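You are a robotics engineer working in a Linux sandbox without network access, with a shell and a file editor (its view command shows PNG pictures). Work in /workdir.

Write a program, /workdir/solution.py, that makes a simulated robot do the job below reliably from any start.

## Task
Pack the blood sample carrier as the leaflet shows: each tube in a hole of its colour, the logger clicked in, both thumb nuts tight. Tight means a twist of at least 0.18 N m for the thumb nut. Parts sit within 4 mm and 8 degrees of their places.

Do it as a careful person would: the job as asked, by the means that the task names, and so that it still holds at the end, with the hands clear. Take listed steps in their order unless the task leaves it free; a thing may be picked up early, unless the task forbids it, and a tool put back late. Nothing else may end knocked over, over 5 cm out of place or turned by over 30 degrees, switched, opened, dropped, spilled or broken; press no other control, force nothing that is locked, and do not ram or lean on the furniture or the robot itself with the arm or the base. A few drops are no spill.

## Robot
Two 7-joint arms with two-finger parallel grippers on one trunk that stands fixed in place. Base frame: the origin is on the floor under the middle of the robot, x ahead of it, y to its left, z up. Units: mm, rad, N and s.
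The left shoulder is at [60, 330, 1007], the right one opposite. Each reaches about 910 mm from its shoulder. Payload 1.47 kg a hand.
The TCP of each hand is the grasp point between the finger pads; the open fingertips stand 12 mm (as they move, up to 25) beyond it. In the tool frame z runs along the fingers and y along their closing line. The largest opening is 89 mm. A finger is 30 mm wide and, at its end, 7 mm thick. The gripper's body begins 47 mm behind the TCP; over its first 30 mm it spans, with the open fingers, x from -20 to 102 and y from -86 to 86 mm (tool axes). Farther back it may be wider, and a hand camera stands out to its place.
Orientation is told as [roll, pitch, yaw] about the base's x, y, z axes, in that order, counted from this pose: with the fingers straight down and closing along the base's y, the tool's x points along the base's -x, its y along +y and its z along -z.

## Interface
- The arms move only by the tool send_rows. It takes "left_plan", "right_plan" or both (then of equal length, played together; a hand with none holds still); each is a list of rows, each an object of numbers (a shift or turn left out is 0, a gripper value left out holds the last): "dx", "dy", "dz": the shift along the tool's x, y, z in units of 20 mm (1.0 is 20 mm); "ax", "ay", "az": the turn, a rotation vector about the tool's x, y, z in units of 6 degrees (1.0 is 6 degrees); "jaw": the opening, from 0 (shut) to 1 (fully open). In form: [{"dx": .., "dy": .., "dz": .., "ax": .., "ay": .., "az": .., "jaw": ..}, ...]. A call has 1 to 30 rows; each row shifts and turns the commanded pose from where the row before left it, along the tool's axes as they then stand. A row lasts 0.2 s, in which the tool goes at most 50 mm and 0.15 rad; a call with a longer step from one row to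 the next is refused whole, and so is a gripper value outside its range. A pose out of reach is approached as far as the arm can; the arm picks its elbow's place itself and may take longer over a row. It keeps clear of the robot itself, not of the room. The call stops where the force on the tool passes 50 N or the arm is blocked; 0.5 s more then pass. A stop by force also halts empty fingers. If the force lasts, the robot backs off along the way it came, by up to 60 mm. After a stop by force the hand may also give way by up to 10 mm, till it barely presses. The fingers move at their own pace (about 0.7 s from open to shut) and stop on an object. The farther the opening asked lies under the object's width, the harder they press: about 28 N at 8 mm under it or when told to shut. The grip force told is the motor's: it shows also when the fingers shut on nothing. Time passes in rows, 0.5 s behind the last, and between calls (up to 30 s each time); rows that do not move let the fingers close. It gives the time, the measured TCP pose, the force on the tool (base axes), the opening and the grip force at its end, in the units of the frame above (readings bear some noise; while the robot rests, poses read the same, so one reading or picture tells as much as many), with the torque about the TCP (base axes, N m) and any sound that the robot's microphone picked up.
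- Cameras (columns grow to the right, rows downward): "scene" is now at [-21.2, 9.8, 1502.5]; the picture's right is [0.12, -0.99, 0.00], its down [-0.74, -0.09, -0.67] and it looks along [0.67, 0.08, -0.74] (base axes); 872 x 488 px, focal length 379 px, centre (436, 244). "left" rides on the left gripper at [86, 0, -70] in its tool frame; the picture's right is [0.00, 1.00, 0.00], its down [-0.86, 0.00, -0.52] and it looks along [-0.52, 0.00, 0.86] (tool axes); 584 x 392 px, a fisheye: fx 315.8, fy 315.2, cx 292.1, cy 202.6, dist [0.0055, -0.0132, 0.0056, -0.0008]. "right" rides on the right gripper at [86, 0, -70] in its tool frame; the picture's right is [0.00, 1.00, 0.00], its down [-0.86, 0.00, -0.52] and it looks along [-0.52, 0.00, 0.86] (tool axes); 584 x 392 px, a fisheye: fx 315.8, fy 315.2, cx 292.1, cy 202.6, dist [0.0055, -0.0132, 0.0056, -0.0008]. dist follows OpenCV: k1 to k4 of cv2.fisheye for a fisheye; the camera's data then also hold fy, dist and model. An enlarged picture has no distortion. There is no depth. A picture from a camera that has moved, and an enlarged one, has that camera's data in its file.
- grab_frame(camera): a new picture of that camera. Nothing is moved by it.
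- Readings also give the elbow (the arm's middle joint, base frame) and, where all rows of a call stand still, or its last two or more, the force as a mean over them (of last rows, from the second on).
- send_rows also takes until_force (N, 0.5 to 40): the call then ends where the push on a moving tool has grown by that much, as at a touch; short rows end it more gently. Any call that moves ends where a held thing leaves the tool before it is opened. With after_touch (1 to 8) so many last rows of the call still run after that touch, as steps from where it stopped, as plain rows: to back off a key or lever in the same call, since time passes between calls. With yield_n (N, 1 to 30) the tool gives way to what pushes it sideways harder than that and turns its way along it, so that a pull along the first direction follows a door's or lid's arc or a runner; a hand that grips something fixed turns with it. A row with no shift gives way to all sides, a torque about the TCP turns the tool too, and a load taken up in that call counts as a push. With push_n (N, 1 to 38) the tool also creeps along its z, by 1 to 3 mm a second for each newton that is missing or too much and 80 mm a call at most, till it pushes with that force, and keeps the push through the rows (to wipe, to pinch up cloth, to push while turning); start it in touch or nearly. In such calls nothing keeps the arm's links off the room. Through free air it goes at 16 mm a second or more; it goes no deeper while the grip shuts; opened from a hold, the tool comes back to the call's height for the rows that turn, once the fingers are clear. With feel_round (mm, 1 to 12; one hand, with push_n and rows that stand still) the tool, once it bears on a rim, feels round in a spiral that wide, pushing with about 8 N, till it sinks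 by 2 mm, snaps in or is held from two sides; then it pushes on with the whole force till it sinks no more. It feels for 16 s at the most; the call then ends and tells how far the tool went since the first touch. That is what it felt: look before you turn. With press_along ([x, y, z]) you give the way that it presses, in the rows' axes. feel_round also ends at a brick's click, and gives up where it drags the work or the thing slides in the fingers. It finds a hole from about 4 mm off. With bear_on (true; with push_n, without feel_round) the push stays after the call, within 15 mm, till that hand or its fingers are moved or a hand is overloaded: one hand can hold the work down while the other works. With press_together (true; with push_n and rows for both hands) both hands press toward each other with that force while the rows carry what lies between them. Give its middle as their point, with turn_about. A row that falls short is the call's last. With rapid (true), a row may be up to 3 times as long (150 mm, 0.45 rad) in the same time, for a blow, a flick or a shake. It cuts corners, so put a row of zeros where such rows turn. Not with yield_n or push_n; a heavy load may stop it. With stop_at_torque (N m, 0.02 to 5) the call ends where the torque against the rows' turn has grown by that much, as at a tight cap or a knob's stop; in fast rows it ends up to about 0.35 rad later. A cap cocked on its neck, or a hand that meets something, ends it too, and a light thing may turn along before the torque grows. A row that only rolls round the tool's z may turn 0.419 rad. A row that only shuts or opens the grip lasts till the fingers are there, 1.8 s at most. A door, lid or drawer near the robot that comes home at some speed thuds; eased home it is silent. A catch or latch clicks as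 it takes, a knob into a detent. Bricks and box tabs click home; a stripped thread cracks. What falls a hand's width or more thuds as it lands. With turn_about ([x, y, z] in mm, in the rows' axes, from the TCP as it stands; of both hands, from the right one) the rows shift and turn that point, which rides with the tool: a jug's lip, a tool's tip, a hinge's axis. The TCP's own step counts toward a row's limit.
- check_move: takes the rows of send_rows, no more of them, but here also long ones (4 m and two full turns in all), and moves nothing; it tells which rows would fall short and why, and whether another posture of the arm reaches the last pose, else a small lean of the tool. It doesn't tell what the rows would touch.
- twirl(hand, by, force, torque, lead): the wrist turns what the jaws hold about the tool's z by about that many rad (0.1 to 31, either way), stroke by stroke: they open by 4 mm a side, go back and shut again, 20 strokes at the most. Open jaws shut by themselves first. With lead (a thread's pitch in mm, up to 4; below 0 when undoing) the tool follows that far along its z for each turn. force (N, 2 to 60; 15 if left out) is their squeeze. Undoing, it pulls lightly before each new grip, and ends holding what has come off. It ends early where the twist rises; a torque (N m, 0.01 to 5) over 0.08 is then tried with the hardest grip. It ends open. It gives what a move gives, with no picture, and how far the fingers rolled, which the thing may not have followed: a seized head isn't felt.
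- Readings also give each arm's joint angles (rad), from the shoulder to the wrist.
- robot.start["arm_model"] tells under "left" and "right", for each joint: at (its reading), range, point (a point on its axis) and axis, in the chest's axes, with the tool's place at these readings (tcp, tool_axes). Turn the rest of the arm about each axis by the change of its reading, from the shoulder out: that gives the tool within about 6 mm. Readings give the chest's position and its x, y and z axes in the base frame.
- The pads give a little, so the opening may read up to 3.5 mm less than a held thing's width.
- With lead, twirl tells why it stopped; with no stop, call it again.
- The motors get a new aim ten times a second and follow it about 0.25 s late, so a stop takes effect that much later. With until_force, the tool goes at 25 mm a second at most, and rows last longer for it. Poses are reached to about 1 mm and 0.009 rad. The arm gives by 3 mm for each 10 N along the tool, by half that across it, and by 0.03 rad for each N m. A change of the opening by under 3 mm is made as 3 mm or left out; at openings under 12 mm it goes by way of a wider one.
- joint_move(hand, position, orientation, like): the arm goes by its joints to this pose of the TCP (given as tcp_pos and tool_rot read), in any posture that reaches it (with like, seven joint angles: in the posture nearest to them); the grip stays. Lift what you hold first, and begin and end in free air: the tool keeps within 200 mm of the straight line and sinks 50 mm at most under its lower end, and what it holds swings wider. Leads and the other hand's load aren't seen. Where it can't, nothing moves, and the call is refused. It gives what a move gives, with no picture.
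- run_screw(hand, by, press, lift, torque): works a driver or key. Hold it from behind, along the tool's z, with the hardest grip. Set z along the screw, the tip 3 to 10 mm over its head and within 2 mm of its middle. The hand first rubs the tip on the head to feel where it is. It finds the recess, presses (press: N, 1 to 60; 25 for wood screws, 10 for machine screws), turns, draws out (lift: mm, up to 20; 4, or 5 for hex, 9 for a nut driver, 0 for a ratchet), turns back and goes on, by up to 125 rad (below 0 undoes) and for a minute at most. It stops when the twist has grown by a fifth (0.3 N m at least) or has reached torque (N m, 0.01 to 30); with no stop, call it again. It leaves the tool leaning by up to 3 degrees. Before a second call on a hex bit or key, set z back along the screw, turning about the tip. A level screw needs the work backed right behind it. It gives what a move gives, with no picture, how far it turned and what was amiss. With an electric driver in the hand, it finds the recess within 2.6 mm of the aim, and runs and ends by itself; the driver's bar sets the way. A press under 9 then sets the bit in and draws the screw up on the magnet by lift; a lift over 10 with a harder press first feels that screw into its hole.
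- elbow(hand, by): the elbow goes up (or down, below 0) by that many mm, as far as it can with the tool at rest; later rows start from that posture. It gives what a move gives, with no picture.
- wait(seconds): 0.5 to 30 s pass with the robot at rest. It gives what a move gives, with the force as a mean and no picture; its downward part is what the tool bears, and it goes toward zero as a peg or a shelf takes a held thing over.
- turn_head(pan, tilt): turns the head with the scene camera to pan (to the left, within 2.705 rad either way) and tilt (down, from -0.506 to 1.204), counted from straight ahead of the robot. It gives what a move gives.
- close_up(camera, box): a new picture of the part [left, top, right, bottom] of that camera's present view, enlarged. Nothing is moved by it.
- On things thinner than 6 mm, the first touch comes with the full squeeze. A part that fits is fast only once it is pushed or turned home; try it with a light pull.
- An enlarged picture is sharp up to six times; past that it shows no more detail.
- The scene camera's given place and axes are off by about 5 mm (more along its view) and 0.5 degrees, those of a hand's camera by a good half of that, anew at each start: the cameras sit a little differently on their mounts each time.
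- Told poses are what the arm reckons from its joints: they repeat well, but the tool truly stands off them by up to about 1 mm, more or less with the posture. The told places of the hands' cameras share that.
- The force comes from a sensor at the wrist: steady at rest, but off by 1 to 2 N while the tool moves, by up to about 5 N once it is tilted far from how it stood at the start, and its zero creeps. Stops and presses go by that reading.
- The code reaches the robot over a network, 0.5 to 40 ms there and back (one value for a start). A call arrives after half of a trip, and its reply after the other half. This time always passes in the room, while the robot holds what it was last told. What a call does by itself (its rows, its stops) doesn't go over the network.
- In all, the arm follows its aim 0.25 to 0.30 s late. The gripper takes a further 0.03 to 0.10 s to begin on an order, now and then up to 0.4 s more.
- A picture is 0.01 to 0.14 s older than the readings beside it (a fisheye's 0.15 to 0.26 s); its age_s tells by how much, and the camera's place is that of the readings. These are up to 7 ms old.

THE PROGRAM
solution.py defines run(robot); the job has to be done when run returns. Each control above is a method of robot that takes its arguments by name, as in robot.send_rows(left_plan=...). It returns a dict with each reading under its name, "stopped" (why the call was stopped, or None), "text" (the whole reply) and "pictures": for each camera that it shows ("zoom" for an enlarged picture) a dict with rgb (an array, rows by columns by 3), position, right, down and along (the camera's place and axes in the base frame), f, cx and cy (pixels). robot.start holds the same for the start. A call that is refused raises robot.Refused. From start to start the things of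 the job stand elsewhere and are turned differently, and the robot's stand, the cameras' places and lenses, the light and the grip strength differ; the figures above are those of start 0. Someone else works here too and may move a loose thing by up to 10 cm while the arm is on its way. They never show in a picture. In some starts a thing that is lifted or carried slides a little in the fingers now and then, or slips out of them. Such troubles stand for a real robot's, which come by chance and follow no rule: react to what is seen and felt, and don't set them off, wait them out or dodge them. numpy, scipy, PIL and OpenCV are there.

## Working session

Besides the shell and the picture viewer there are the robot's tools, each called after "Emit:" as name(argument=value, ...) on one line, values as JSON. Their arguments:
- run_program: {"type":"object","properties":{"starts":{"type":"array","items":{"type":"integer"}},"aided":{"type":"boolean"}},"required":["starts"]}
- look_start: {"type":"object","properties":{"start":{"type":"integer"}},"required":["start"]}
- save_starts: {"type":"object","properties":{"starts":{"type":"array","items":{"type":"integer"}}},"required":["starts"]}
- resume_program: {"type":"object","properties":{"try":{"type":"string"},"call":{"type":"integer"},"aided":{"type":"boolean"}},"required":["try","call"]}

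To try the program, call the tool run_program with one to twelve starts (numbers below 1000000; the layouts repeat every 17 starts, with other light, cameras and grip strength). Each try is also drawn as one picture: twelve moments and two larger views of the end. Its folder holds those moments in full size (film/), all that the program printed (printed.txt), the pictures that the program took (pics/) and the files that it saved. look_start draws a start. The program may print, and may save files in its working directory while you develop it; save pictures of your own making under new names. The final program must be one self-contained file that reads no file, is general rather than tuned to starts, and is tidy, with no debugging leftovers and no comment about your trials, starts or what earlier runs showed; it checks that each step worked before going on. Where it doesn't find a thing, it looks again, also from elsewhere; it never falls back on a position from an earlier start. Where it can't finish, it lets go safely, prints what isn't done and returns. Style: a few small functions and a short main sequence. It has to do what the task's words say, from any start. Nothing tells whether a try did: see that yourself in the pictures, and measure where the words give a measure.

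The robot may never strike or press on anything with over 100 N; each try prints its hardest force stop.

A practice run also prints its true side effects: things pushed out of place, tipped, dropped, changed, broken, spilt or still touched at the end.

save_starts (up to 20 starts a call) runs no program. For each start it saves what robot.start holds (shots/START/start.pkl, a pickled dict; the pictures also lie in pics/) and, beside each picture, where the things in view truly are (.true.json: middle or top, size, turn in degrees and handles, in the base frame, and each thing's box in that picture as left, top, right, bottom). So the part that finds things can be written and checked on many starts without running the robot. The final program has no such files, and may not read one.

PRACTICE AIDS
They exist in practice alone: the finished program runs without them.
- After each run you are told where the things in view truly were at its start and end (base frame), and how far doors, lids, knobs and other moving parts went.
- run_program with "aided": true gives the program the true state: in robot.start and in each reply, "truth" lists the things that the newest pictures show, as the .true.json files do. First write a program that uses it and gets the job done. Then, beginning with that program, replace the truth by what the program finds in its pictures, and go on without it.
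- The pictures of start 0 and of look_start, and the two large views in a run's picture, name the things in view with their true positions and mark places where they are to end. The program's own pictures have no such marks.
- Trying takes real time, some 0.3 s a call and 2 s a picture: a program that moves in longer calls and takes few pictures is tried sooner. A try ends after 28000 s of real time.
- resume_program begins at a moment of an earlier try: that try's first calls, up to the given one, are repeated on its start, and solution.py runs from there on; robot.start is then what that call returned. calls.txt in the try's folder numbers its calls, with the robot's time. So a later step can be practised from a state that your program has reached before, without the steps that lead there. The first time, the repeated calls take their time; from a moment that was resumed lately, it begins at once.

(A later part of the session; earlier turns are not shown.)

```bash
cd /workdir && cat src/a_vision.py
```

```text
"""Pack the blood sample carrier: rack, tubes, cool packs, logger, lid and thumb nuts.

Lengths are in mm, angles in rad, poses are 4 x 4 matrices in the base frame. Things are
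found in the hand cameras by their colour and then fitted by their edges.
"""
from contextlib import suppress
from dataclasses import dataclass, field
from itertools import product

import cv2
import numpy as np
from numpy.linalg import inv, norm
from scipy.ndimage import map_coordinates
from scipy.spatial import cKDTree
from scipy.spatial.transform import Rotation


# ---------------------------------------------------------------- geometry

def frame(x=0.0, y=0.0, z=0.0, yaw=0.0):
    c, s = np.cos(yaw), np.sin(yaw)
    return np.array([[c, -s, 0, x], [s, c, 0, y], [0, 0, 1, z], [0, 0, 0, 1]])


def motion(vector):
    """The pose given by a shift and a rotation vector."""
    pose = frame(*vector[:3])
    pose[:3, :3] = Rotation.from_rotvec(vector[3:6]).as_matrix()
    return pose


def turn_of(pose):
    return Rotation.from_matrix(pose[:3, :3]).as_rotvec()


def moved(pose, points):
    return points @ pose[:3, :3].T + pose[:3, 3]


def raised(pose, by):
    return frame(z=by) @ pose


def at_height(pose, z):
    return raised(pose, z - pose[2, 3])


def tool(heading, lean):
    """Fingers down, the camera towards `heading`, the wrist leaning away from it."""
    return frame(yaw=heading) @ motion([0, 0, 0, 0, -lean, 0]) @ np.diag([1.0, -1, -1, 1])


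def oblong(length, width, *levels, x=0.0, y=0.0, corner=0.0):
    """The outline of a rectangle with round corners, at each of these heights."""
    angles = np.linspace(0, np.pi / 2, 8 if corner else 1)
    return np.array([[x + i * (length / 2 - corner) + corner * np.cos(a + k * np.pi / 2),
                      y + j * (width / 2 - corner) + corner * np.sin(a + k * np.pi / 2), z]
                     for z in levels
                     for k, (i, j) in enumerate(((1, 1), (-1, 1), (-1, -1), (1, -1)))
                     for a in angles])


def disc(radius, *levels, x=0.0, y=0.0):
    return oblong(2 * radius, 2 * radius, *levels, x=x, y=y, corner=radius)


def block(length, width, low, high, radius):
    """The outline of a box whose upper edges are rounded."""
    return np.vstack([oblong(length, width, low, high - radius, corner=radius)]
                     + [oblong(length - 2 * inset, width - 2 * inset, high - sunk, corner=radius - inset + 0.01)
                        for inset, sunk in ((0.3 * radius, 0.3 * radius), (radius, 0))])


def along(line, spacing):
    """Points at about even steps along a line through these points."""
    run = np.r_[0, np.cumsum(norm(np.diff(line, axis=0), axis=1))]
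    steps = np.linspace(0, run[-1], int(run[-1] / spacing) + 2)
    return np.stack([np.interp(steps, run, column) for column in line.T], 1)


def surface(prism):
    """Points all over the sides and the top of a prism."""
    low, high = (along(np.vstack([ring, ring[:1]]), 5) for ring in np.split(prism, 2))
    sides = [low + (high - low) * t for t in np.linspace(0, 1, int(np.ptp(prism[:, 2]) / 7) + 2)]
    top = [high[::2] + (high.mean(0) - high[::2]) * t for t in (0.25, 0.5, 0.75)]
    return np.vstack(sides + top)


# ---------------------------------------------------------------- the things of the job

BENCH = 740.0                       # heights are reckoned so that each hand finds the bench here
BENCH_COLOUR = (150, 135, 112)      # pictures are white-balanced to this
COLOURS = {  # hue, half its range, saturation, brightness; RGB weights that make the colour stand out
    "blue": (220, 16, (0.35, 1), (35, 400), (-1, 0, 1)),
    "cyan": (168, 30, (0.18, 1), (45, 400), (-0.7, 1, -0.3)),
    "orange": (20, 10, (0.48, 1), (65, 400), (1, -0.6, -0.4)),
    "purple": (274, 22, (0.28, 1), (45, 400), (0, -1, 1)),
    "red": (358, 12, (0.42, 1), (60, 400), (1, -1, 0)),
    "yellow": (48, 10, (0.52, 1), (70, 400), (0.5, 0.5, -1)),
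    "green": (127, 26, (0.28, 1), (45, 400), (-1, 1, 0)),
    "white": (0, 180, (0, 0.15), (105, 400), (-0.3, 0, 1)),
    "dark": (0, 180, (0, 0.25), (0, 88), (-0.5, -0.5, 0)),
    "glass": (0, 180, (0, 0.2), (88, 400), (-1, 0, 0.5)),
    "sample": (0, 180, (0, 1), (0, 400), (0, -1, 1)),
}
HOLE_COLUMNS = {"purple": -48, "red": -16, "yellow": 16, "green": 48}
HOLE_ROWS = (14, -14)
POCKET, FLOOR, DECK, LEDGE = -22, 12, 32, 26
SLOT_ROW, PACK_SLOTS, POSTS, POST_TOP = 34, (-53, 53), (-94, 94), 126
THREAD_TOP, THREAD_FOOT, PITCH = 117, 111, 1.0
LEAFLET_WIDTH = 430
LAID = motion([0, 0, 6.5, 0, 1.55, 0])      # a tube's own frame in that of a lying tube


@dataclass(eq=False)
class Kind:
    """A part's shape in its own frame, whose origin lies under its middle."""
    name: str
    colour: str                 # the colour it is found by
    blob: np.ndarray            # the part of it that has this colour
    solids: list                # prisms that make it up
    outlines: list              # (points, colour inside) of the edges to fit
    turns: int = 1              # in how many turns about its axis it looks alike
    holds: list = field(default_factory=list)   # ways to grip it: heading, width, depth, shifts, play
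    drops: tuple = (0,)         # from how high it may slide into its seat
    base: float = 0             # its height over the bench where it is stored
    tip: float = 0              # for a kind that lies: by how much it must be tipped to stand again

    def __post_init__(self):
        self.skin = np.vstack([surface(prism) for prism in self.solids])
        self.height = self.skin[:, 2].max()
        self.centre = frame(self.solids[0][:, 0].mean())
        self.alike = [frame(yaw=2 * np.pi * turn / self.turns) for turn in range(self.turns)]


def lying_kind(kind, size, hold, tip):
    """A kind that has fallen over towards +x; its origin is on the edge of its foot."""
    box = oblong(*size[:2], 0, size[2], x=size[0] / 2)
    return Kind(kind.name, kind.colour, box, [box], [(box, kind.colour)], holds=[hold], tip=tip)


def tube_kind(colour):
    cap = np.vstack([disc(8, 66, 83), disc(7, 84)])
    return Kind(f"{colour} tube", colour, cap, [disc(8, 66, 84), disc(6.5, 2, 66)], [(cap, colour)],
                12, [(0, 16, 15, (0,), 5)], (0, 8, 17), 6)


def lying_tube(tube):
    """A tube that has fallen over towards +x; it looks alike however it has rolled."""
    cap, glass = (moved(LAID, prism) for prism in tube.solids)
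    kind = Kind(tube.name, tube.colour, cap, [oblong(84, 14, 0, 16, x=42)], [(cap, tube.colour), (glass, "sample")],
                1, [(0, 15, 13.5, (0, -33, 33), 6)], tube.drops, tip=np.pi / 2)
    kind.alike = [LAID @ turn @ inv(LAID) for turn in tube.alike]
    return kind


CARRIER = Kind(
    "carrier", "blue", oblong(220, 120, 0, DECK),
    [oblong(220, 120, 0, DECK)] + [disc(r, low, high, x=x) for x in POSTS
                                   for r, low, high in ((6, DECK, 108), (3, 108, POST_TOP))],
    [(np.vstack([oblong(220, 120, LEDGE, corner=6), oblong(212, 112, DECK, corner=3)]), "blue"),
     (oblong(147.7, 57.6, DECK, y=POCKET), "dark"), (oblong(27.3, 17.3, DECK, y=SLOT_ROW), "dark")]
    + [(oblong(65.4, 21.3, DECK, x=x, y=SLOT_ROW), "dark") for x in PACK_SLOTS])
RACK = Kind(
    "rack", "white", oblong(146, 56, 42), [oblong(146, 56, 0, 42)],
    [(disc(12, 42, x=x, y=y), colour) for colour, x in HOLE_COLUMNS.items() for y in HOLE_ROWS],
    1, [(0, 56, 17, (0, -15, 15, -30, 30, -55, 55), 14)])
TUBES = {colour: tube_kind(colour) for colour in HOLE_COLUMNS}
STAND = Kind("tube stand", "dark", oblong(170, 80, 0, 36), [oblong(170, 80, 0, 36)], [], 2)
PACK_BODY = block(64, 20, 0.3, 80, 0.8)
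PACK = Kind("cool pack", "cyan", PACK_BODY, [oblong(64, 20, 0, 80), disc(6, 80, 88)], [(PACK_BODY, "cyan")],
            2, [(0, 20, 30, (0, -18, 18), 10), (np.pi / 2, 64, 20, (0, -5, 5), 8)], (0, 8, 14))
LOGGER_BODY = block(26, 16, 0.5, 84, 1.3)
LOGGER = Kind("logger", "orange", LOGGER_BODY, [oblong(26, 16, 0, 84)], [(LOGGER_BODY, "orange")],
              1, [(0, 16, 16, (0,), 8), (np.pi / 2, 26, 15, (0,), 8)], (0, 7, 13))
HANDLE = block(76, 14, 87, 113, 3)
LID = Kind("lid", "blue", HANDLE, [oblong(220, 120, 0, 87), oblong(76, 14, 87, 113)],
           [(HANDLE, "blue"), (block(220, 120, 0, 87, 1.5), "glass")],
           2, [(0, 14, 22, (0, -15, 15), 14), (np.pi / 2, 76, 21, (0,), 12)])
NUT = Kind("thumb nut", "dark", disc(14, 4, 18), [disc(14, 0, 18)], [(disc(13.9, 4.5, 18), "dark")],
           12, [(0, 28, 14, (0,), 8)])
LYING = {RACK: lying_kind(RACK, (42, 146, 56), (np.pi / 2, 42, 18, (0, -20, 20), 14), 0.87),
         PACK: lying_kind(PACK, (80, 64, 20), (0, 64, 17, (-20, 20), 12), np.pi / 2),
         LOGGER: lying_kind(LOGGER, (84, 26, 16), (0, 26, 13, (-22, 22), 12), np.pi / 2),
         **{tube: lying_tube(tube) for tube in TUBES.values()}}
STOCK = {CARRIER: 1, RACK: 1, LID: 1, LOGGER: 1, PACK: 2, NUT: 2, **dict.fromkeys(TUBES.values(), 2)}


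@dataclass(eq=False)
class Thing:
    kind: Kind
    pose: np.ndarray
    score: float = 0.0
    seat: np.ndarray = None     # its pose on the carrier, once it is packed
    faced: bool = False         # whether its front has been told from its back

    def solids(self):
        return [moved(self.pose, prism) for prism in self.kind.solids]

    def points(self):
        return moved(self.pose, self.kind.skin)


# ---------------------------------------------------------------- seeing

class Picture:
    """An enlarged hand-camera picture, with its colours and the camera's pose corrected."""

    def __init__(self, shot, balance, mount, offset, fingers):
        self.rgb = cv2.GaussianBlur(shot["rgb"].astype(np.float32) * np.float32(balance), (0, 0), 0.8)
        self.hsv = cv2.cvtColor(self.rgb, cv2.COLOR_RGB2HSV)
        self.focal, self.centre = shot["f"], np.array([shot["cx"], shot["cy"]]) - 0.5
        told = frame(*shot["position"])
        told[:3, :3] = Rotation.from_matrix(np.transpose([shot["right"], shot["down"], shot["along"]])).as_matrix()
        self.camera = frame(*offset) @ told @ mount
        self.fingers = self.cover(fingers) > 0
        self.channels = {}

    def pixels(self, points):
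        seen = moved(inv(self.camera), points)
        return seen[:, :2] / np.maximum(seen[:, 2:], 10) * self.focal + self.centre

    def hull(self, points):
        return cv2.convexHull(np.float32(self.pixels(points)))

    def ground(self, pixels, z):
        """Where the rays through these pixels meet the height z."""
        rays = np.insert((pixels - self.centre) / self.focal, 2, 1, axis=-1) @ self.camera[:3, :3].T
        return self.camera[:3, 3] + rays * (z - self.camera[2, 3]) / rays[..., 2:]

    def mask(self, colour):
        hue, spread, saturation, brightness, _ = COLOURS[colour]
        h, s, v = cv2.split(self.hsv)
        return ((abs((h - hue + 180) % 360 - 180) <= spread) & (s >= saturation[0]) & (s <= saturation[1])
                & (v >= brightness[0]) & (v <= brightness[1]) & ~self.fingers)

    def share(self, colour, points):
        """The share of these points that show in this colour."""
        return map_coordinates(np.float32(self.mask(colour)), self.pixels(points).T[::-1], order=0).mean()

    def blobs(self, colour, hidden=False, thinnest=1):
        mask = np.uint8(self.mask(colour) & ~np.bool_(hidden))
        for operation, size in ((cv2.MORPH_OPEN, thinnest), (cv2.MORPH_CLOSE, 5)):
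            mask = cv2.morphologyEx(mask, operation, np.ones((size, size)))
        return [c for c in cv2.findContours(mask, cv2.RETR_LIST, cv2.CHAIN_APPROX_NONE)[0]
                if cv2.contourArea(c, True) < -60]

    def cover(self, solids):
        """For each pixel, the top of the highest of these solids that shows there."""
        tops = np.zeros(self.rgb.shape[:2], np.float32)
        for solid in sorted(solids, key=lambda s: s[:, 2].max()):
            if moved(inv(self.camera), solid)[:, 2].min() > 10:
                cv2.fillConvexPoly(tops, np.int32(self.hull(solid)), float(solid[:, 2].max()))
        return cv2.dilate(tops, np.ones((5, 5)))

    def edges(self, pose, outline, colour, reach, cover):
        """Visible points of an outline, their normals, and the edge found within `reach` pixels of each."""
        if colour not in self.channels:
            self.channels[colour] = self.rgb @ np.float32(COLOURS[colour][4])
        corners = self.pixels(moved(pose, outline))
        ring = cv2.convexHull(np.float32(corners), returnPoints=False)[:, 0]
        ring = np.r_[ring, ring[0]]
        sides = np.diff(corners[ring], axis=0)
        run = np.r_[0, np.cumsum(norm(sides, axis=1))]
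        steps = np.arange(1, min(run[-1], 8000), 4)
        points = np.stack([np.interp(steps, run, column) for column in outline[ring].T], 1)
        normals = (sides[:, ::-1] * (1, -1) / np.diff(run)[:, None])[np.searchsorted(run, steps) - 1]
        placed = moved(pose, points)
        pixels = self.pixels(placed)
        hidden = map_coordinates(cover + 1e4 * self.fingers, pixels.T[::-1], order=0, cval=1e4) > placed[:, 2] + 2
        points, normals, pixels = points[~hidden], normals[~hidden], pixels[~hidden]
        offsets = np.arange(-reach - 2, reach + 2.1, 0.5)
        grid = pixels[:, None] + offsets[:, None] * normals[:, None]
        profile = map_coordinates(self.channels[colour], [grid[..., 1], grid[..., 0]], order=1, mode="nearest")
        slope, offsets = (profile[:, :-4] - profile[:, 4:]) / 2, offsets[3:-3]
        peaks = slope[:, 1:-1] * (slope[:, 1:-1] > np.maximum(np.maximum(slope[:, :-2], slope[:, 2:]), 1.5))
        best = np.argmax(peaks * np.exp(-0.5 * (offsets / reach) ** 2), axis=1)
        before, peak, after = (slope[np.arange(len(best)), best + k] for k in range(3))
        offset = offsets[best] + 0.25 * (before - after) / np.where(peaks.any(1), before - 2 * peak + after, np.nan)
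        return points, normals, pixels + offset[:, None] * normals, len(steps)


# How far a fit may shift a thing along its three axes and turn it about them.
ON_BENCH = (30, 30, 0.01, 1e-4, 1e-4, 0.3)
ANY_LEVEL = (30, 30, 3, 1e-4, 1e-4, 0.3)
IN_PLACE = (3, 3, 0.1, 1e-4, 1e-4, 0.03)
IN_HAND = (1, 0.3, 1, 0.003, 0.02, 0.01)
IN_SEAT = (2, 2, 2, 0.01, 0.01, 0.03)
ON_RIM = (4, 4, 8, 0.1, 0.1, 0.1)
ON_POST = (9, 9, 0.01, 1e-4, 1e-4, 1e-5)
WITH_CAMERA = (30, 30, 0.2, 1e-4, 1e-4, 0.3) + (5, 5, 5, 0.02, 0.02, 0.02)


def fit(pictures, pose, outlines, slack=ON_BENCH, others=(), pivot=None, search=10):
    """Fit a thing's pose to its edges; six more figures in `slack` also fit the camera on its mount.

    Gives the pose, the share of the visible outline that lies on an edge, the share of the
    outline that is visible, and the camera's correction.
    """
    pivot = pose if pivot is None else pivot
    covers = [picture.cover(others) for picture in pictures]
    slack, size = np.array(slack), len(slack)

    def placed(x):
        return pivot @ motion(x) @ inv(pivot) @ pose

    def apparent(picture, x):
        return picture.camera @ inv(picture.camera @ motion(x[6:])) @ placed(x) if size > 6 else placed(x)

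    def misfit(x):
        return np.concatenate([((p.pixels(moved(apparent(p, x), points)) - found) * normals).sum(1)
                               for p, (points, normals, found) in zip(pictures, seen)])

    x = np.zeros(size)
    for reach in [pixels for pixels in (40, 20, 14, 10, 5, 3, 2) if pixels <= search]:
        edges = [[p.edges(apparent(p, x), *outline, reach, cover) for outline in outlines]
                 for p, cover in zip(pictures, covers)]
        seen = [[np.vstack([e[k] for e in found]) for k in range(3)] for found in edges]
        error = misfit(x)
        good = np.isfinite(error)
        slopes = np.stack([(misfit(x + step) - error)[good] / 1e-5 for step in 1e-5 * np.eye(size)], 1)
        step = np.zeros(size)
        for scale in np.geomspace(reach, max(0.4, reach / 5), 8):
            weighted = slopes.T / (1 + ((error[good] + slopes @ step) / scale) ** 2)
            step = -np.linalg.solve(weighted @ slopes + np.diag(slack ** -2.0), weighted @ error[good] + x / slack ** 2)
        x = x + step
    support = np.sum(abs(misfit(x)) < 1.3) / max(len(error), 12)
    visible = len(error) / max(sum(e[3] for found in edges for e in found), 1)
    return placed(x), support, visible, motion(x[6:]) if size > 6 else None


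def overlay(picture, blob, kind, pose):
    """Slide a thing over the bench till it covers the blob; gives their overlap and that pose."""
    def middle(hull):
        m = cv2.moments(hull)
        return picture.ground(np.array([m["m10"], m["m01"]]) / max(m["m00"], 1), centre[2])

    centre = moved(pose, kind.blob).mean(0)
    pose = frame(*(middle(blob) - centre)) @ pose
    pose = frame(*(middle(blob) - middle(picture.hull(moved(pose, kind.blob))))) @ pose
    hull = picture.hull(moved(pose, kind.blob))
    common = cv2.intersectConvexConvex(blob, hull)[0]
    return common / (cv2.contourArea(blob) + cv2.contourArea(hull) - common), pose


def spot(picture, kind, others=()):
    """All things of this kind that stand on the bench in the picture, beside these other solids."""
    things = []
    for blob in picture.blobs(kind.colour, picture.cover(others) > BENCH + kind.base + kind.height - 10):
        blob = cv2.convexHull(np.float32(blob))
        yaws = np.radians(np.arange(0, 360 / kind.turns, 10)) if kind.turns <= 2 else [0]
        matches = [overlay(picture, blob, kind, frame(z=BENCH + kind.base, yaw=yaw)) for yaw in yaws]
        overlap = max(match for match, _ in matches)
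        if overlap > 0.62:
            fits = [fit([picture], pose, kind.outlines, others=others) for match, pose in matches if match > overlap - 0.1]
            pose, support, visible, _ = max(fits, key=lambda f: f[1])
            if support > 0.5 and visible > 0.5:
                things.append(Thing(kind, pose, overlap * support * visible))
    return things
```

```bash
cd /workdir && cat src/b_arm.py
```

```text
# ---------------------------------------------------------------- the arms

class Trouble(Exception):
    """A step did not go as planned."""


FAR_VIEW, NEAR_VIEW = [142, 0, 442, 300], [110, 10, 474, 374]
CAMERA, CAMERA_TILT = np.array([86, 0, -70]), 0.543
FULL_STRETCH = 640


def fingertip(opening):
    """How far the fingertips stand beyond the TCP."""
    return 25 - max(opening - 15, 0) ** 2 / 420


def hand_boxes(opening):
    """Lower and upper corners of the boxes that hold the hand's half on the tool's +y side."""
    tip, inner = fingertip(opening), opening / 2
    ys, zs = np.linspace((inner + 14, tip - 37), (56 + 0.35 * opening, -32 - 0.35 * opening), 4).T
    boxes = np.array([
        [-15, 15, inner, inner + 7, tip - 40, tip],                         # pad
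        [-9, 9, inner, inner + 13.5, tip - 45, tip - 8],                    # back of the finger
        *([-x, x, inner, y, -80, z] for x, y, z in zip((14, 12, 7), ys[1:], zs)),   # slanting links
        [-22, 28, 0, 52, -80, -47], [-38, 38, 0, 52, -160, -80],            # body
        [-55, 0, 0, 16, -117, -79],                                         # box on its back
        [0, 108, 0, 20, -110, -60], [-55, 55, 0, 55, -310, -160]])          # camera, wrist
    return boxes[:, ::2], boxes[:, 1::2]


def lowest(pose, opening):
    """The height of the hand's lowest point."""
    low, high = hand_boxes(opening)
    up = pose[2, :3] * (1, np.sign(pose[2, 1]) * -1, 1)
    return pose[2, 3] + np.minimum(low * up, high * up).sum(1).min()


def clearance(pose, opening, points):
    """The gap between the hand and these points, counted up to 20 mm."""
    points = moved(inv(pose), points)
    points[:, 1] = abs(points[:, 1])
    points = points[(points[:, 1] < 105) & (points[:, 0] > -75) & (points[:, 0] < 130) & (points[:, 2] < 45)]
    low, high = hand_boxes(opening)
    gaps = np.maximum(np.maximum(low[:, None] - points, points - high[:, None]), 0)
    return np.sqrt((gaps ** 2).sum(2).min(initial=400))


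class Arm:
    """One arm, commanded by poses in the base frame."""

    def __init__(self, robot, name):
        self.robot, self.name, self.side = robot, name, 1 if name == "left" else -1
        self.shoulder = np.add(robot.start["chest position"], (60, 330 * self.side, 0))
        self.reading, self.sounds = robot.start, ""
        self.mount, self.offset, self.balance = np.eye(4), np.zeros(3), None    # calibration
        self.aim = self.pose()                  # the pose last commanded
        self.load = np.zeros((0, 3))            # points of the held thing, in the tool's frame
        self.keep_off = np.zeros((0, 3))        # points at the back that no path may come near
        self.rest = frame(570, 500 * self.side, 1100) @ tool(0, 0.2)

    def read(self, key):
        return self.reading[f"{self.name}_{key}"]

    def pose(self):
        pose = frame(*self.read("tcp_pos"))
        pose[:3, :3] = Rotation.from_euler("xyz", self.read("tool_rot")).as_matrix() @ np.diag([-1, 1, -1])
        return frame(*self.offset) @ pose

    def to_wrist(self, pose):
        return pose[:3, 3] - 246.9 * pose[:3, 2] - self.shoulder

    def stretch(self, pose):
        """How far upper arm and forearm have to span for this pose."""
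        span = self.to_wrist(pose)
        axial = span @ pose[:3, 2]
        return np.hypot(axial, np.sqrt(span @ span - axial ** 2) - 76)

    def bearing(self, pose):
        """The direction of the arm, and how far the hand is twisted from it."""
        x, y, _ = self.to_wrist(pose)
        arm = np.arctan2(y, x)
        return arm, (np.arctan2(pose[0, 1], -pose[1, 1]) - arm + np.pi) % (2 * np.pi) - np.pi

    def strain(self, pose):
        """How awkward a pose is: far out, close in, too flat or with a twisted wrist."""
        stretch, twist = self.stretch(pose), abs(self.bearing(pose)[1])
        if stretch > FULL_STRETCH or twist > 2.5 or pose[2, 2] > -0.49 or pose[2, 0] < -0.6:
            return np.inf
        return (max(stretch - 610, 0) + max(430 - norm(self.to_wrist(pose)[:2]), 0)) / 25 + 0.3 * twist ** 2

    def in_reach(self, pose):
        """The pose, drawn towards the shoulder as far as is needed."""
        inward = (self.shoulder - pose[:3, 3])[:2]
        for _ in range(300):
            if self.stretch(pose) > FULL_STRETCH + 3:
                pose = frame(*inward / norm(inward)) @ pose
        return pose

    def off_back(self, pose):
        """The pose, drawn back as far as is needed to keep hand and load off the leaflet."""
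        for _ in range(12):
            near = len(self.load) and len(self.keep_off) and cKDTree(self.keep_off).query(
                moved(pose, self.load), distance_upper_bound=12)[0].min() < 12
            if near or clearance(pose, 89, self.keep_off) < 12:
                pose = frame(x=-5) @ pose
        return pose

    def path(self, start, end, step):
        """Poses on the way, turning the wrist the way round that keeps it off its stops."""
        first, last = sum(self.bearing(start)), sum(self.bearing(end))
        tilt = turn_of(inv(frame(yaw=-first) @ start) @ frame(yaw=-last) @ end)
        shift = end[:3, 3] - start[:3, 3]
        count = int(np.ceil(max(norm(shift) / step, (abs(last - first) + norm(tilt)) / 0.14, 1e-3)))
        poses = [frame(*(start[:3, 3] + t * shift), t * (last - first)) @ frame(*-start[:3, 3]) @ start
                 @ motion([0, 0, 0, *(t * tilt)]) for t in np.arange(1, count + 1) / count]
        swing = abs(last - first) > 0.3
        return [self.in_reach(self.off_back(pose) if swing and 2 < k < count - 3 else pose)
                for k, pose in enumerate(poses)]

    def call(self, control, **arguments):
        try:
            self.reading = getattr(self.robot, control)(**arguments)
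        except self.robot.Refused as refusal:
            self.aim = self.pose()
            raise Trouble(str(refusal)) from refusal
        self.sounds += str(self.reading.get("heard", ""))

    def send(self, poses, jaw=None, **guards):
        """Play one row for each pose; tells whether an asked-for touch ended them."""
        rows = []
        for pose in poses:
            step = inv(self.aim) @ pose
            shift, turn = step[:3, 3].round(1), np.degrees(turn_of(step)).round(2)     # the rows' resolution
            rows.append(dict(zip(("dx", "dy", "dz", "ax", "ay", "az"), map(float, [*shift / 20, *turn / 6]))))
            self.aim = self.aim @ motion([*shift, *np.radians(turn)])
        if jaw is not None:
            rows[0]["jaw"] = float(np.clip(jaw / 89, 0, 1))
        self.call("send_rows", **{f"{self.name}_plan": rows}, **guards)
        stopped = self.reading["stopped"] or ""
        if "as far along" in stopped and "until_force" in guards:
            self.aim = at_height(self.aim, self.pose()[2, 3])
        elif stopped or "out of reach" in self.reading["text"] or "feel_round" in guards:
            self.aim = self.pose()
            if not (guards and "asked" in stopped or "feel_round" in guards):
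                raise Trouble(stopped or f"the {self.name} arm cannot reach there")
        return bool(stopped)

    def go(self, *goals, step=32, pause=0, jaw=None, **guards):
        """Move through these poses; tells whether an asked-for touch ended the move."""
        poses = [self.aim]
        for goal in goals:
            poses += self.path(poses[-1], goal, step)
        poses = poses[1:] + pause * poses[-1:]
        return any(self.send(poses[k:k + 30], jaw, **guards) for k in range(0, len(poses), 30))

    def home_in(self, pose, heights, point=np.eye(4)):
        """Come down over a pose, correcting by the readings; gives the aim that truly brings the point there."""
        aim = pose
        for height in heights:
            if self.go(raised(aim, height), step=8, pause=1, until_force=5):
                break
            aim = frame(*0.6 * ((raised(pose, height) - self.pose()) @ point)[:3, 3]) @ aim
        return aim

    def jaw(self, opening):
        self.go(pause=2, jaw=opening)
        return self.read("width")

    def unfold(self):
        """Into the rest pose, in a posture that leaves the wrist free to turn both ways."""
        with suppress(Trouble):
            self.go(frame(*np.subtract((450, 450 * self.side, 1100), self.aim[:3, 3])) @ self.aim)
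        angles = Rotation.from_matrix(self.rest[:3, :3] @ np.diag([-1, 1, -1])).as_euler("xyz")
        self.call("joint_move", hand=self.name, position=self.rest[:3, 3].tolist(),
                  orientation=angles.tolist(), like=[0, 0.3, 0, 1.6, 0, 1.2, 0])
        self.aim = frame(*self.offset) @ self.rest

    def look(self, box):
        """A picture with the arm at rest."""
        self.go(pause=2)
        lag = inv(self.aim) @ self.pose()
        if norm(lag[:3, 3]) > 2.5 or norm(turn_of(lag)) > 0.015:
            self.aim = self.pose()
        shot = self.robot.close_up(camera=self.name, box=box)["pictures"]["zoom"]
        if self.balance is None:
            self.balance = BENCH_COLOUR / np.median(shot["rgb"][100:440].reshape(-1, 3), axis=0)
        low, high = hand_boxes(self.read("width"))
        fingers = [moved(self.pose(), np.array(list(product(*zip(a, b)))) * (1, side, 1))
                   for a, b in zip(low[:5], high[:5]) for side in (1, -1)]
        return Picture(shot, self.balance, self.mount, self.offset, fingers)

    def viewpoint(self, target, distance, attitude):
        """The pose from which the target shows above the fingers."""
        sight = np.array([-np.sin(CAMERA_TILT - 0.2), 0, np.cos(CAMERA_TILT - 0.2)])
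        return frame(*target) @ attitude @ frame(*(-distance * sight - CAMERA))


# ---------------------------------------------------------------- choosing grips

@dataclass(eq=False)
class Grip:
    pose: np.ndarray            # the hand's pose on the thing
    width: float
    opening: float              # before gripping and after letting go
    cost: float


def grips(kind):
    """All ways to hold a thing from above, with the hand leaning about its closing line."""
    found = []
    for (heading, width, depth, shifts, play), lean in product(kind.holds, np.radians(np.arange(-30, 56, 5))):
        for shift, flip in product(shifts, (0, np.pi) if kind.turns == 1 else (0,)):
            top = 80 if kind is PACK else kind.height
            cover = depth - 15 * abs(np.sin(lean))
            lead = 8 * np.sign(lean) if kind.tip else cover / 2 * np.tan(lean)
            tip = kind.centre @ frame(yaw=heading + flip) @ frame(shift + lead, 0, top - cover)
            cost = (lean / 0.5) ** 2 * (3 if lean < 0 else 1) + (shift / 25) ** 2
            found.append(Grip(tip @ tool(0, lean) @ frame(z=-fingertip(width)), width, width + play, cost))
    return found


def stance(arm, kind, grip, pose, points, ceiling, drops=(0,)):
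    """The best way to be at a thing with this grip: (cost, the thing's pose so turned, drop), or None."""
    options = []
    for turned, drop in product(pose @ kind.alike, drops):
        strain = max(arm.strain(place @ grip.pose) for place in (raised(turned, drop), at_height(turned, ceiling)))
        if strain < np.inf and lowest(turned @ grip.pose, grip.width) > BENCH + 2:
            options.append((strain + drop / 10, turned, drop))
    best = None
    for cost, turned, drop in sorted(options, key=lambda option: option[0]):
        if best is None or cost + 0.4 < best[0]:
            gap = clearance(raised(turned, drop) @ grip.pose, grip.opening, points)
            if gap > 2 and (best is None or cost + 8 / gap < best[0]):
                best = (cost + 8 / gap, turned, drop)
    return best
```

```bash
cd /workdir && sed -n 1,330p src/c_job.py
```

```text
# ---------------------------------------------------------------- the bench

def leaflet_points(pictures):
    """Points all over the leaflet, which leans back from a straight foot and runs out of the pictures' top."""
    lids, foot = [solid for p in pictures for lid in spot(p, LID) for solid in lid.solids()], []
    for picture in pictures:
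        for blob in picture.blobs("white", picture.cover(lids) > 0, 3):
            if blob[:, 0, 1].min() < 3 and cv2.contourArea(blob) > 1200:
                rim = picture.ground(blob[:, 0], BENCH)
                lanes = np.round(rim[:, 1] / 12)
                foot += [rim[lanes == lane][rim[lanes == lane, 0].argmin()] for lane in np.unique(lanes)]
    if len(foot) < 12:
        return np.zeros((0, 3))
    x, y, _ = np.transpose(foot)
    lines = product(range(len(x)), np.arange(-0.6, 0.6, 0.02))
    on_line = max((abs(x - x[k] - slope * (y - y[k])) < 5 for k, slope in lines), key=np.sum)
    line, margin = np.polyfit(y[on_line], x[on_line], 1), max(LEAFLET_WIDTH - np.ptp(y[on_line]), 10)
    return np.array([(np.polyval(line, lane) + 0.2 * z, lane, BENCH + z) for z in range(0, 300, 12)
                     for lane in np.arange(y[on_line].min() - margin, y[on_line].max() + margin, 12)])


def apart(a, b):
    return norm(a[:2, 3] - b[:2, 3])


def inside(points, position):
    """How far a position lies inside the ground plan of these points."""
    return cv2.pointPolygonTest(cv2.convexHull(np.float32(points[:, :2])), position[:2].tolist(), True)


class Bench:
    """What is known of the things on the bench, and the looking that keeps it true."""

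    def __init__(self, robot):
        self.arms = [Arm(robot, "left"), Arm(robot, "right")]
        self.things, self.carrier, self.carrying = [], None, None
        self.lost = {}          # by name, where the last thing that was lost from sight had stood
        self.view = None        # a picture of the carrier, taken since the present step met trouble
        self.leaflet, self.extent = np.zeros((0, 3)), np.zeros((0, 3))

    def loose(self, kind):
        return [t for t in self.things if t.kind is kind and t.seat is None]

    def missing(self, kind):
        return STOCK[kind] - sum(t.kind.name == kind.name for t in self.things)

    def forget(self, thing):
        self.things.remove(thing)
        self.lost[thing.kind.name] = thing.pose

    def solids(self, *but):
        """The solids that hide what is behind them."""
        return [solid for t in self.things if t not in but for solid in t.solids()[t.kind is LID:]]

    def points(self, *but):
        return np.vstack([t.points() for t in self.things if t not in but] + [self.leaflet])

    def ceiling(self):
        """The height at which things are carried over all the others."""
        return max([BENCH + POST_TOP] + [solid[:, 2].max() for solid in self.solids()]) + 10

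    def rise(self, arm, height=0):
        arm.go(raised(arm.aim, max(max(self.ceiling(), height) - lowest(arm.aim, arm.read("width")), 0)))

    def park(self, arm):
        if not np.allclose(arm.aim, arm.rest, atol=5):
            self.rise(arm)
            arm.go(arm.rest)

    def travel(self, arm, *goals, **options):
        """Move one arm over the things, with the other one out of its way."""
        self.park(self.arms[arm is self.arms[0]])
        self.rise(arm)
        if abs(arm.read("joint angles")[2]) > 1.5:
            log("unfold", np.array(arm.read("joint angles")))
            arm.unfold()
        arm.go(*goals, **options)

    def is_free(self, thing):
        """Whether a thing seen could truly stand there: not in the leaflet, not in another thing."""
        centre = (thing.pose @ thing.kind.centre)[:3, 3]
        beside = self.leaflet[abs(self.leaflet[:, 1] - centre[1]) < 12]
        return beside[:, 0].min(initial=np.inf) > centre[0] and not any(
            inside(other.solids()[0], centre) > -5
            for other in self.things if other.kind is not STAND or not thing.kind.base)

    def fallen(self, picture, kind):
        """Things of this kind that lie in the picture; a box's foot is the end nearer to where one stood."""
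        if kind not in LYING or kind.name not in self.lost:
            return []
        things, stood = [t for t in spot(picture, LYING[kind], self.solids()) if t.score > 0.4], self.lost[kind.name]
        for thing in [] if kind.base else things:
            turned = thing.pose @ thing.kind.centre @ frame(yaw=np.pi) @ inv(thing.kind.centre)
            thing.pose = min(thing.pose, turned, key=lambda pose: apart(pose, stood))
        return things

    def take_stock(self, pictures):
        """Forget the things that have gone from their places, and take in those newly seen."""
        for thing in [t for t in self.things if t.seat is None and t.kind not in (STAND, CARRIER)]:
            fits = [fit([picture], thing.pose, thing.kind.outlines, others=self.solids(thing)) for picture in pictures]
            there = [support > 0.6 and apart(pose, thing.pose) < 6 for pose, support, visible, _ in fits if visible > 0.6]
            if there and not any(there):
                log("gone", thing.kind.name, thing.pose)
                self.forget(thing)
        for kind in filter(self.missing, STOCK):
            seen = [t for picture in pictures for t in spot(picture, kind, self.solids()) + self.fallen(picture, kind)]
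            for thing in sorted(seen, key=lambda t: -t.score):
                if self.missing(kind) and self.is_free(thing):
                    log("found", kind.name, thing.kind.tip, thing.score, thing.pose)
                    self.things.append(thing)

    def survey(self, lanes=(400, 135), x=590):
        """Look over the whole bench, each hand over its own half."""
        pictures = []
        for arm, y in product(self.arms, lanes):
            self.travel(arm, frame(x, y * arm.side, 1160) @ tool(0, 0.36), jaw=89)
            pictures.append(arm.look(FAR_VIEW))
        if not len(self.leaflet):
            self.leaflet = leaflet_points(pictures)
            for arm in self.arms:
                arm.keep_off = self.leaflet
        self.take_stock(pictures)
        for picture in pictures: log("survey", pic=picture, draw=[(t.pose, t.kind) for t in self.things])
        self.extent = np.vstack([self.extent] + [t.solids()[0] for t in self.things])
        tubes = np.array([t.pose[:2, 3] for t in self.things if t.kind.base and t.seat is None])
        if len(tubes) == 8:
            x, y = np.linalg.svd(tubes - tubes.mean(0))[2][0]
            self.things = [t for t in self.things if t.kind is not STAND]
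            self.things.append(Thing(STAND, frame(*tubes.mean(0), BENCH, np.arctan2(y, x))))

    def find(self, *kinds):
        """Looks over the bench, then from other places, till all things of these kinds are known."""
        for view in (((400, 135), 590), ((520, 280, 20), 640), ((280, 0), 500)):
            if any(map(self.missing, kinds)):
                self.survey(*view)
        found = self.loose(LYING.get(kinds[0])) or self.loose(kinds[0])
        if not found:
            raise Trouble(f"no {kinds[0].name} found")
        return found

    def set_carrier(self, pose):
        self.carrier.pose = pose
        for thing in self.things:
            if thing.seat is not None:
                thing.pose = pose @ thing.seat

    def view_carrier(self, arm, *attitudes):
        """A picture of the carrier for each heading, lean and roll of the hand."""
        pictures = []
        for heading, lean, roll in attitudes:
            attitude = tool(heading - 0.3 * arm.side, lean) @ frame(yaw=roll)
            self.travel(arm, arm.viewpoint(self.carrier.pose[:3, 3] + (0, 0, DECK), self.distance(), attitude), jaw=89)
            pictures.append(arm.look(FAR_VIEW))
        return pictures

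    def distance(self):
        return 330 + self.ceiling() - (BENCH + POST_TOP + 10)

    def review(self):
        """Find the carrier anew; where the lid is on it, it is told by the lid."""
        views = self.view_carrier(self.arms[int(self.carrier.pose[1, 3] < 0)], (-0.5, 0.4, 0), (0.5, 0.4, 0))
        lid = next((t.pose for t in self.things if t.kind is LID), self.lost.get(LID.name))
        marks = [(LID, lid, [])] if lid is not None and apart(lid, self.carrier.pose) < 20 else []
        for kind, old, others in marks + [(CARRIER, self.carrier.pose, self.solids(self.carrier))]:
            fits = {view: fit([view], old, kind.outlines, ANY_LEVEL, others, search=20) for view in views}
            self.view, (pose, support, _, _) = max(fits.items(), key=lambda item: item[1][1])
            for picture in views: log("review", fits[picture][1], fits[picture][0], old, pic=picture, draw=[(fits[picture][0], kind)])
            if support > 0.68:
                return self.set_carrier(at_height(pose @ inv(old) @ self.carrier.pose, BENCH))
        found = [t for view in views for t in spot(view, CARRIER)]
        if not found:
            raise Trouble("the carrier does not show")
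        self.set_carrier(max(found, key=lambda t: t.score).pose)

    def calibrate(self, arm, first):
        """Find how the hand's camera truly sits, from several views of the carrier that both arms then agree on."""
        pictures = self.view_carrier(arm, (0, 0.5, 0), (-0.6, 0.5, -1.3), (0, 0.8, 0), (0.6, 0.5, 1.3))
        others = self.solids(self.carrier)
        pose, support, _, mount = fit(pictures, self.carrier.pose, CARRIER.outlines, WITH_CAMERA, others, search=20)
        log("calibrated", arm.name, support, mount[:3, 3], turn_of(mount), pose)
        if support < 0.6:
            raise Trouble("the carrier does not show clearly")
        if first:
            self.set_carrier(at_height(pose, BENCH))
        offset = (self.carrier.pose - pose)[:3, 3]
        arm.mount, arm.offset, arm.aim = arm.mount @ mount, arm.offset + offset, frame(*offset) @ arm.aim

    def face(self, logger):
        """Find out on which side the logger has its display."""
        views, attitudes = [], ((0, 0.9), (np.pi, -0.25))
        for arm, side, askew, (flip, lean) in product(self.arms, (1, -1), (0, 0.4, -0.4, 0.8, -0.8), attitudes):
            x, y = side * logger.pose[:2, 1]
            view = arm.viewpoint(logger.pose[:3, 3] + (0, 0, 70), 280, tool(np.arctan2(y, x) + askew + flip, lean))
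            if clearance(view, 89, self.leaflet) > 15:
                views.append((arm.strain(view) + abs(askew), arm, view, side))
        for _, arm, view, side in sorted(views, key=lambda v: v[0])[:3]:
            self.travel(arm, view)
            picture = arm.look(FAR_VIEW)
            pose, support, _, _ = fit([picture], logger.pose, LOGGER.outlines, others=self.solids(logger))
            patches = (np.array(list(product(range(-7, 8), [-8 * side], zs))) for zs in (range(69, 77), range(56, 63)))
            display, body = (picture.share("orange", moved(pose, patch)) for patch in patches)
            log("face", support, display, body, pic=picture, draw=[(pose, LOGGER)])
            if support > 0.6 and body > 0.8:
                logger.pose, logger.faced = pose @ frame(yaw=np.pi * ((display < 0.5) != (side > 0))), True
                return
        self.forget(logger)
        raise Trouble("the logger's display does not show")


# ---------------------------------------------------------------- planning moves

@dataclass(eq=False)
class Move:
    cost: float
    arm: Arm
    grip: Grip
    thing: Thing
    start: np.ndarray           # the thing's poses, turned so that the grip fits them
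    goal: np.ndarray
    drop: float
    held: np.ndarray = None     # its pose in the hand


def stances(bench, kind, pose, points, ways, drops=(0,)):
    """Those of the ways (arm, grip) that work at this pose, each with its stance."""
    points, ceiling = points[norm(points[:, :2] - pose[:2, 3], axis=1) < 350], bench.ceiling()
    found = {way: stance(way[0], kind, way[1], pose, points, ceiling, drops) for way in ways}
    return {way: found[way] for way in found if found[way]}


def best_move(thing, starts, ends):
    return min((Move(way[1].cost + starts[way][0] + cost, *way, thing, starts[way][1], goal, drop)
                for way, (cost, goal, drop) in ends.items() if way in starts), key=lambda move: move.cost, default=None)


def direct(bench, thing, goal, points):
    """The best move that brings the thing to the goal in one grip, or None."""
    starts = stances(bench, thing.kind, thing.pose, points, product(bench.arms, grips(thing.kind)))
    return best_move(thing, starts, stances(bench, thing.kind, goal, points, starts, thing.kind.drops))


def free_spots(bench, thing, goal, points, tip=0.0):
    """Poses on the bench that keep the thing, tipped by this much, clear of these points; the handiest first."""
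    kind, tree, spots = thing.kind, cKDTree(points[:, :2]), []
    yaws = np.arange(0, 2 * np.pi / kind.turns, np.pi / 4)
    for x, y, yaw in product(range(520, 760, 20), range(-400, 401, 20), yaws):
        pose = frame(x, y, BENCH, yaw) @ motion([0, 0, 0, 0, -tip, 0])
        room = tree.query(moved(pose, kind.skin[::7])[:, :2])[0].min()
        if room > 18 and inside(bench.extent, (pose @ kind.centre)[:3, 3]) > 14:
            spots.append((1500 / room + apart(pose, goal) / 10 + apart(pose, thing.pose) / 20 + x / 10, pose))
    return [pose for _, pose in sorted(spots, key=lambda s: s[0])[:80]]


def detour(bench, thing, goal, later):
    """The best move to a free spot from which the goal can be reached, then among the points `later`."""
    kind, points = thing.kind, bench.points(thing)
    ways = list(product(bench.arms, grips(kind)))
    starts, ends = stances(bench, kind, thing.pose, points, ways), stances(bench, kind, goal, later, ways, kind.drops)
    options = []
    for rank, pose in enumerate(free_spots(bench, thing, goal, np.vstack([points, later]))):
        move = best_move(thing, starts, stances(bench, kind, pose, points, starts)) if len(options) < 12 else None
        if move and (onward := best_move(thing, stances(bench, kind, pose, later, ends), ends)):
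            options.append((move.cost + onward.cost + rank / 10, move))
    if not options:
        raise Trouble(f"no hand can bring the {kind.name} to its place")
    return min(options, key=lambda option: option[0])[1]


# ---------------------------------------------------------------- moving things

def pick(bench, move):
    """Look at the thing from close by, grip it and lift it."""
    arm, grip, thing, kind, pose = move.arm, move.grip, move.thing, move.thing.kind, move.start
    log("==", kind.name, arm.name, move.cost, "width", grip.width, "lean", np.degrees(np.arccos(-grip.pose[2, 2])), "drop", move.drop, np.array(arm.read("joint angles")))
    hand = pose @ grip.pose
    bench.travel(arm, raised(hand, bench.ceiling() - lowest(hand, grip.opening)), jaw=grip.opening + 10)
    for close in (False, True):
        if close and arm.go(raised(hand, min(45, arm.aim[2, 3] - hand[2, 3])), until_force=5):
            raise Trouble(f"the hand met something over the {kind.name}")
        picture = arm.look(NEAR_VIEW)
        slack = (*ON_BENCH[:5], 0.3 if kind.turns <= 2 else 1e-5)
        pose, support, _, _ = fit([picture], pose, kind.outlines, slack, bench.solids(thing), search=20)
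        log("  at", kind.name, support, pose, pic=picture, draw=[(pose, kind)])
        if support < 0.4:
            bench.forget(thing)
            raise Trouble(f"the {kind.name} is not where it was")
        shift, thing.pose, hand = apart(pose @ grip.pose, hand), pose, pose @ grip.pose
        if shift > 10:
            raise Trouble(f"the {kind.name} has moved")
    move.start = pose
    arm.go(raised(hand, 40), jaw=grip.opening)
    if arm.go(arm.home_in(hand, (36, 33)), step=5, until_force=5):
        raise Trouble(f"the fingers met something at the {kind.name}")
    held = inv(arm.pose()) @ pose
    width = arm.jaw(grip.width - 10)
    log("  gripped", width, arm.read("grip_force"), held @ grip.pose)
    bench.forget(thing)
    if abs(width - grip.width) > 3.5:
        arm.jaw(grip.opening)
        raise Trouble(f"the {kind.name} is not in the grip")
    move.held = frame(y=-(held @ grip.pose)[1, 3]) @ held
    bench.carrying, arm.load = move, moved(held, kind.skin[::7])
    arm.go(raised(hand, 45), step=10)
    arm.go(at_height(pose, bench.ceiling() + 10 * kind.tip) @ grip.pose)


def measure(bench, arm, kind, held):
    """From one picture: the carrier's pose, and the pose of the held thing in the hand."""
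    picture, hand = arm.look(NEAR_VIEW), arm.pose()
    pose, support, _, _ = fit([picture], hand @ held, kind.outlines, IN_HAND, pivot=hand, search=20)
    hiding = bench.solids(bench.carrier) + Thing(kind, pose).solids()[kind is LID:]
    carrier, match, _, _ = fit([picture], bench.carrier.pose, CARRIER.outlines, IN_PLACE, hiding)
    log("  held", support, inv(hand) @ pose @ inv(held), "carrier", match, carrier,
        pic=picture, draw=[(pose, kind), (carrier, CARRIER)])
    if match < (0.2 if kind is NUT else 0.45):
        raise Trouble("the carrier is not where it was")
    if match > 0.85 and kind not in (LID, NUT):
        bench.set_carrier(at_height(carrier, BENCH))
    return inv(hand) @ pose if support > 0.5 else held


def lower(arm, held, goal, entry, drop, feel=False):
    """Lower the held thing to its goal, gently where it enters its hole; tells whether it got there."""
    def gap():
        log("    gap", (arm.pose() @ held)[:3, 3] - goal[:3, 3], turn_of(arm.pose() @ held @ inv(goal)), arm.read("ft_force"))
        return (arm.pose() @ held)[2, 3] - goal[2, 3]

    if arm.go(raised(goal, entry + 10) @ inv(held), step=5, until_force=5):
```

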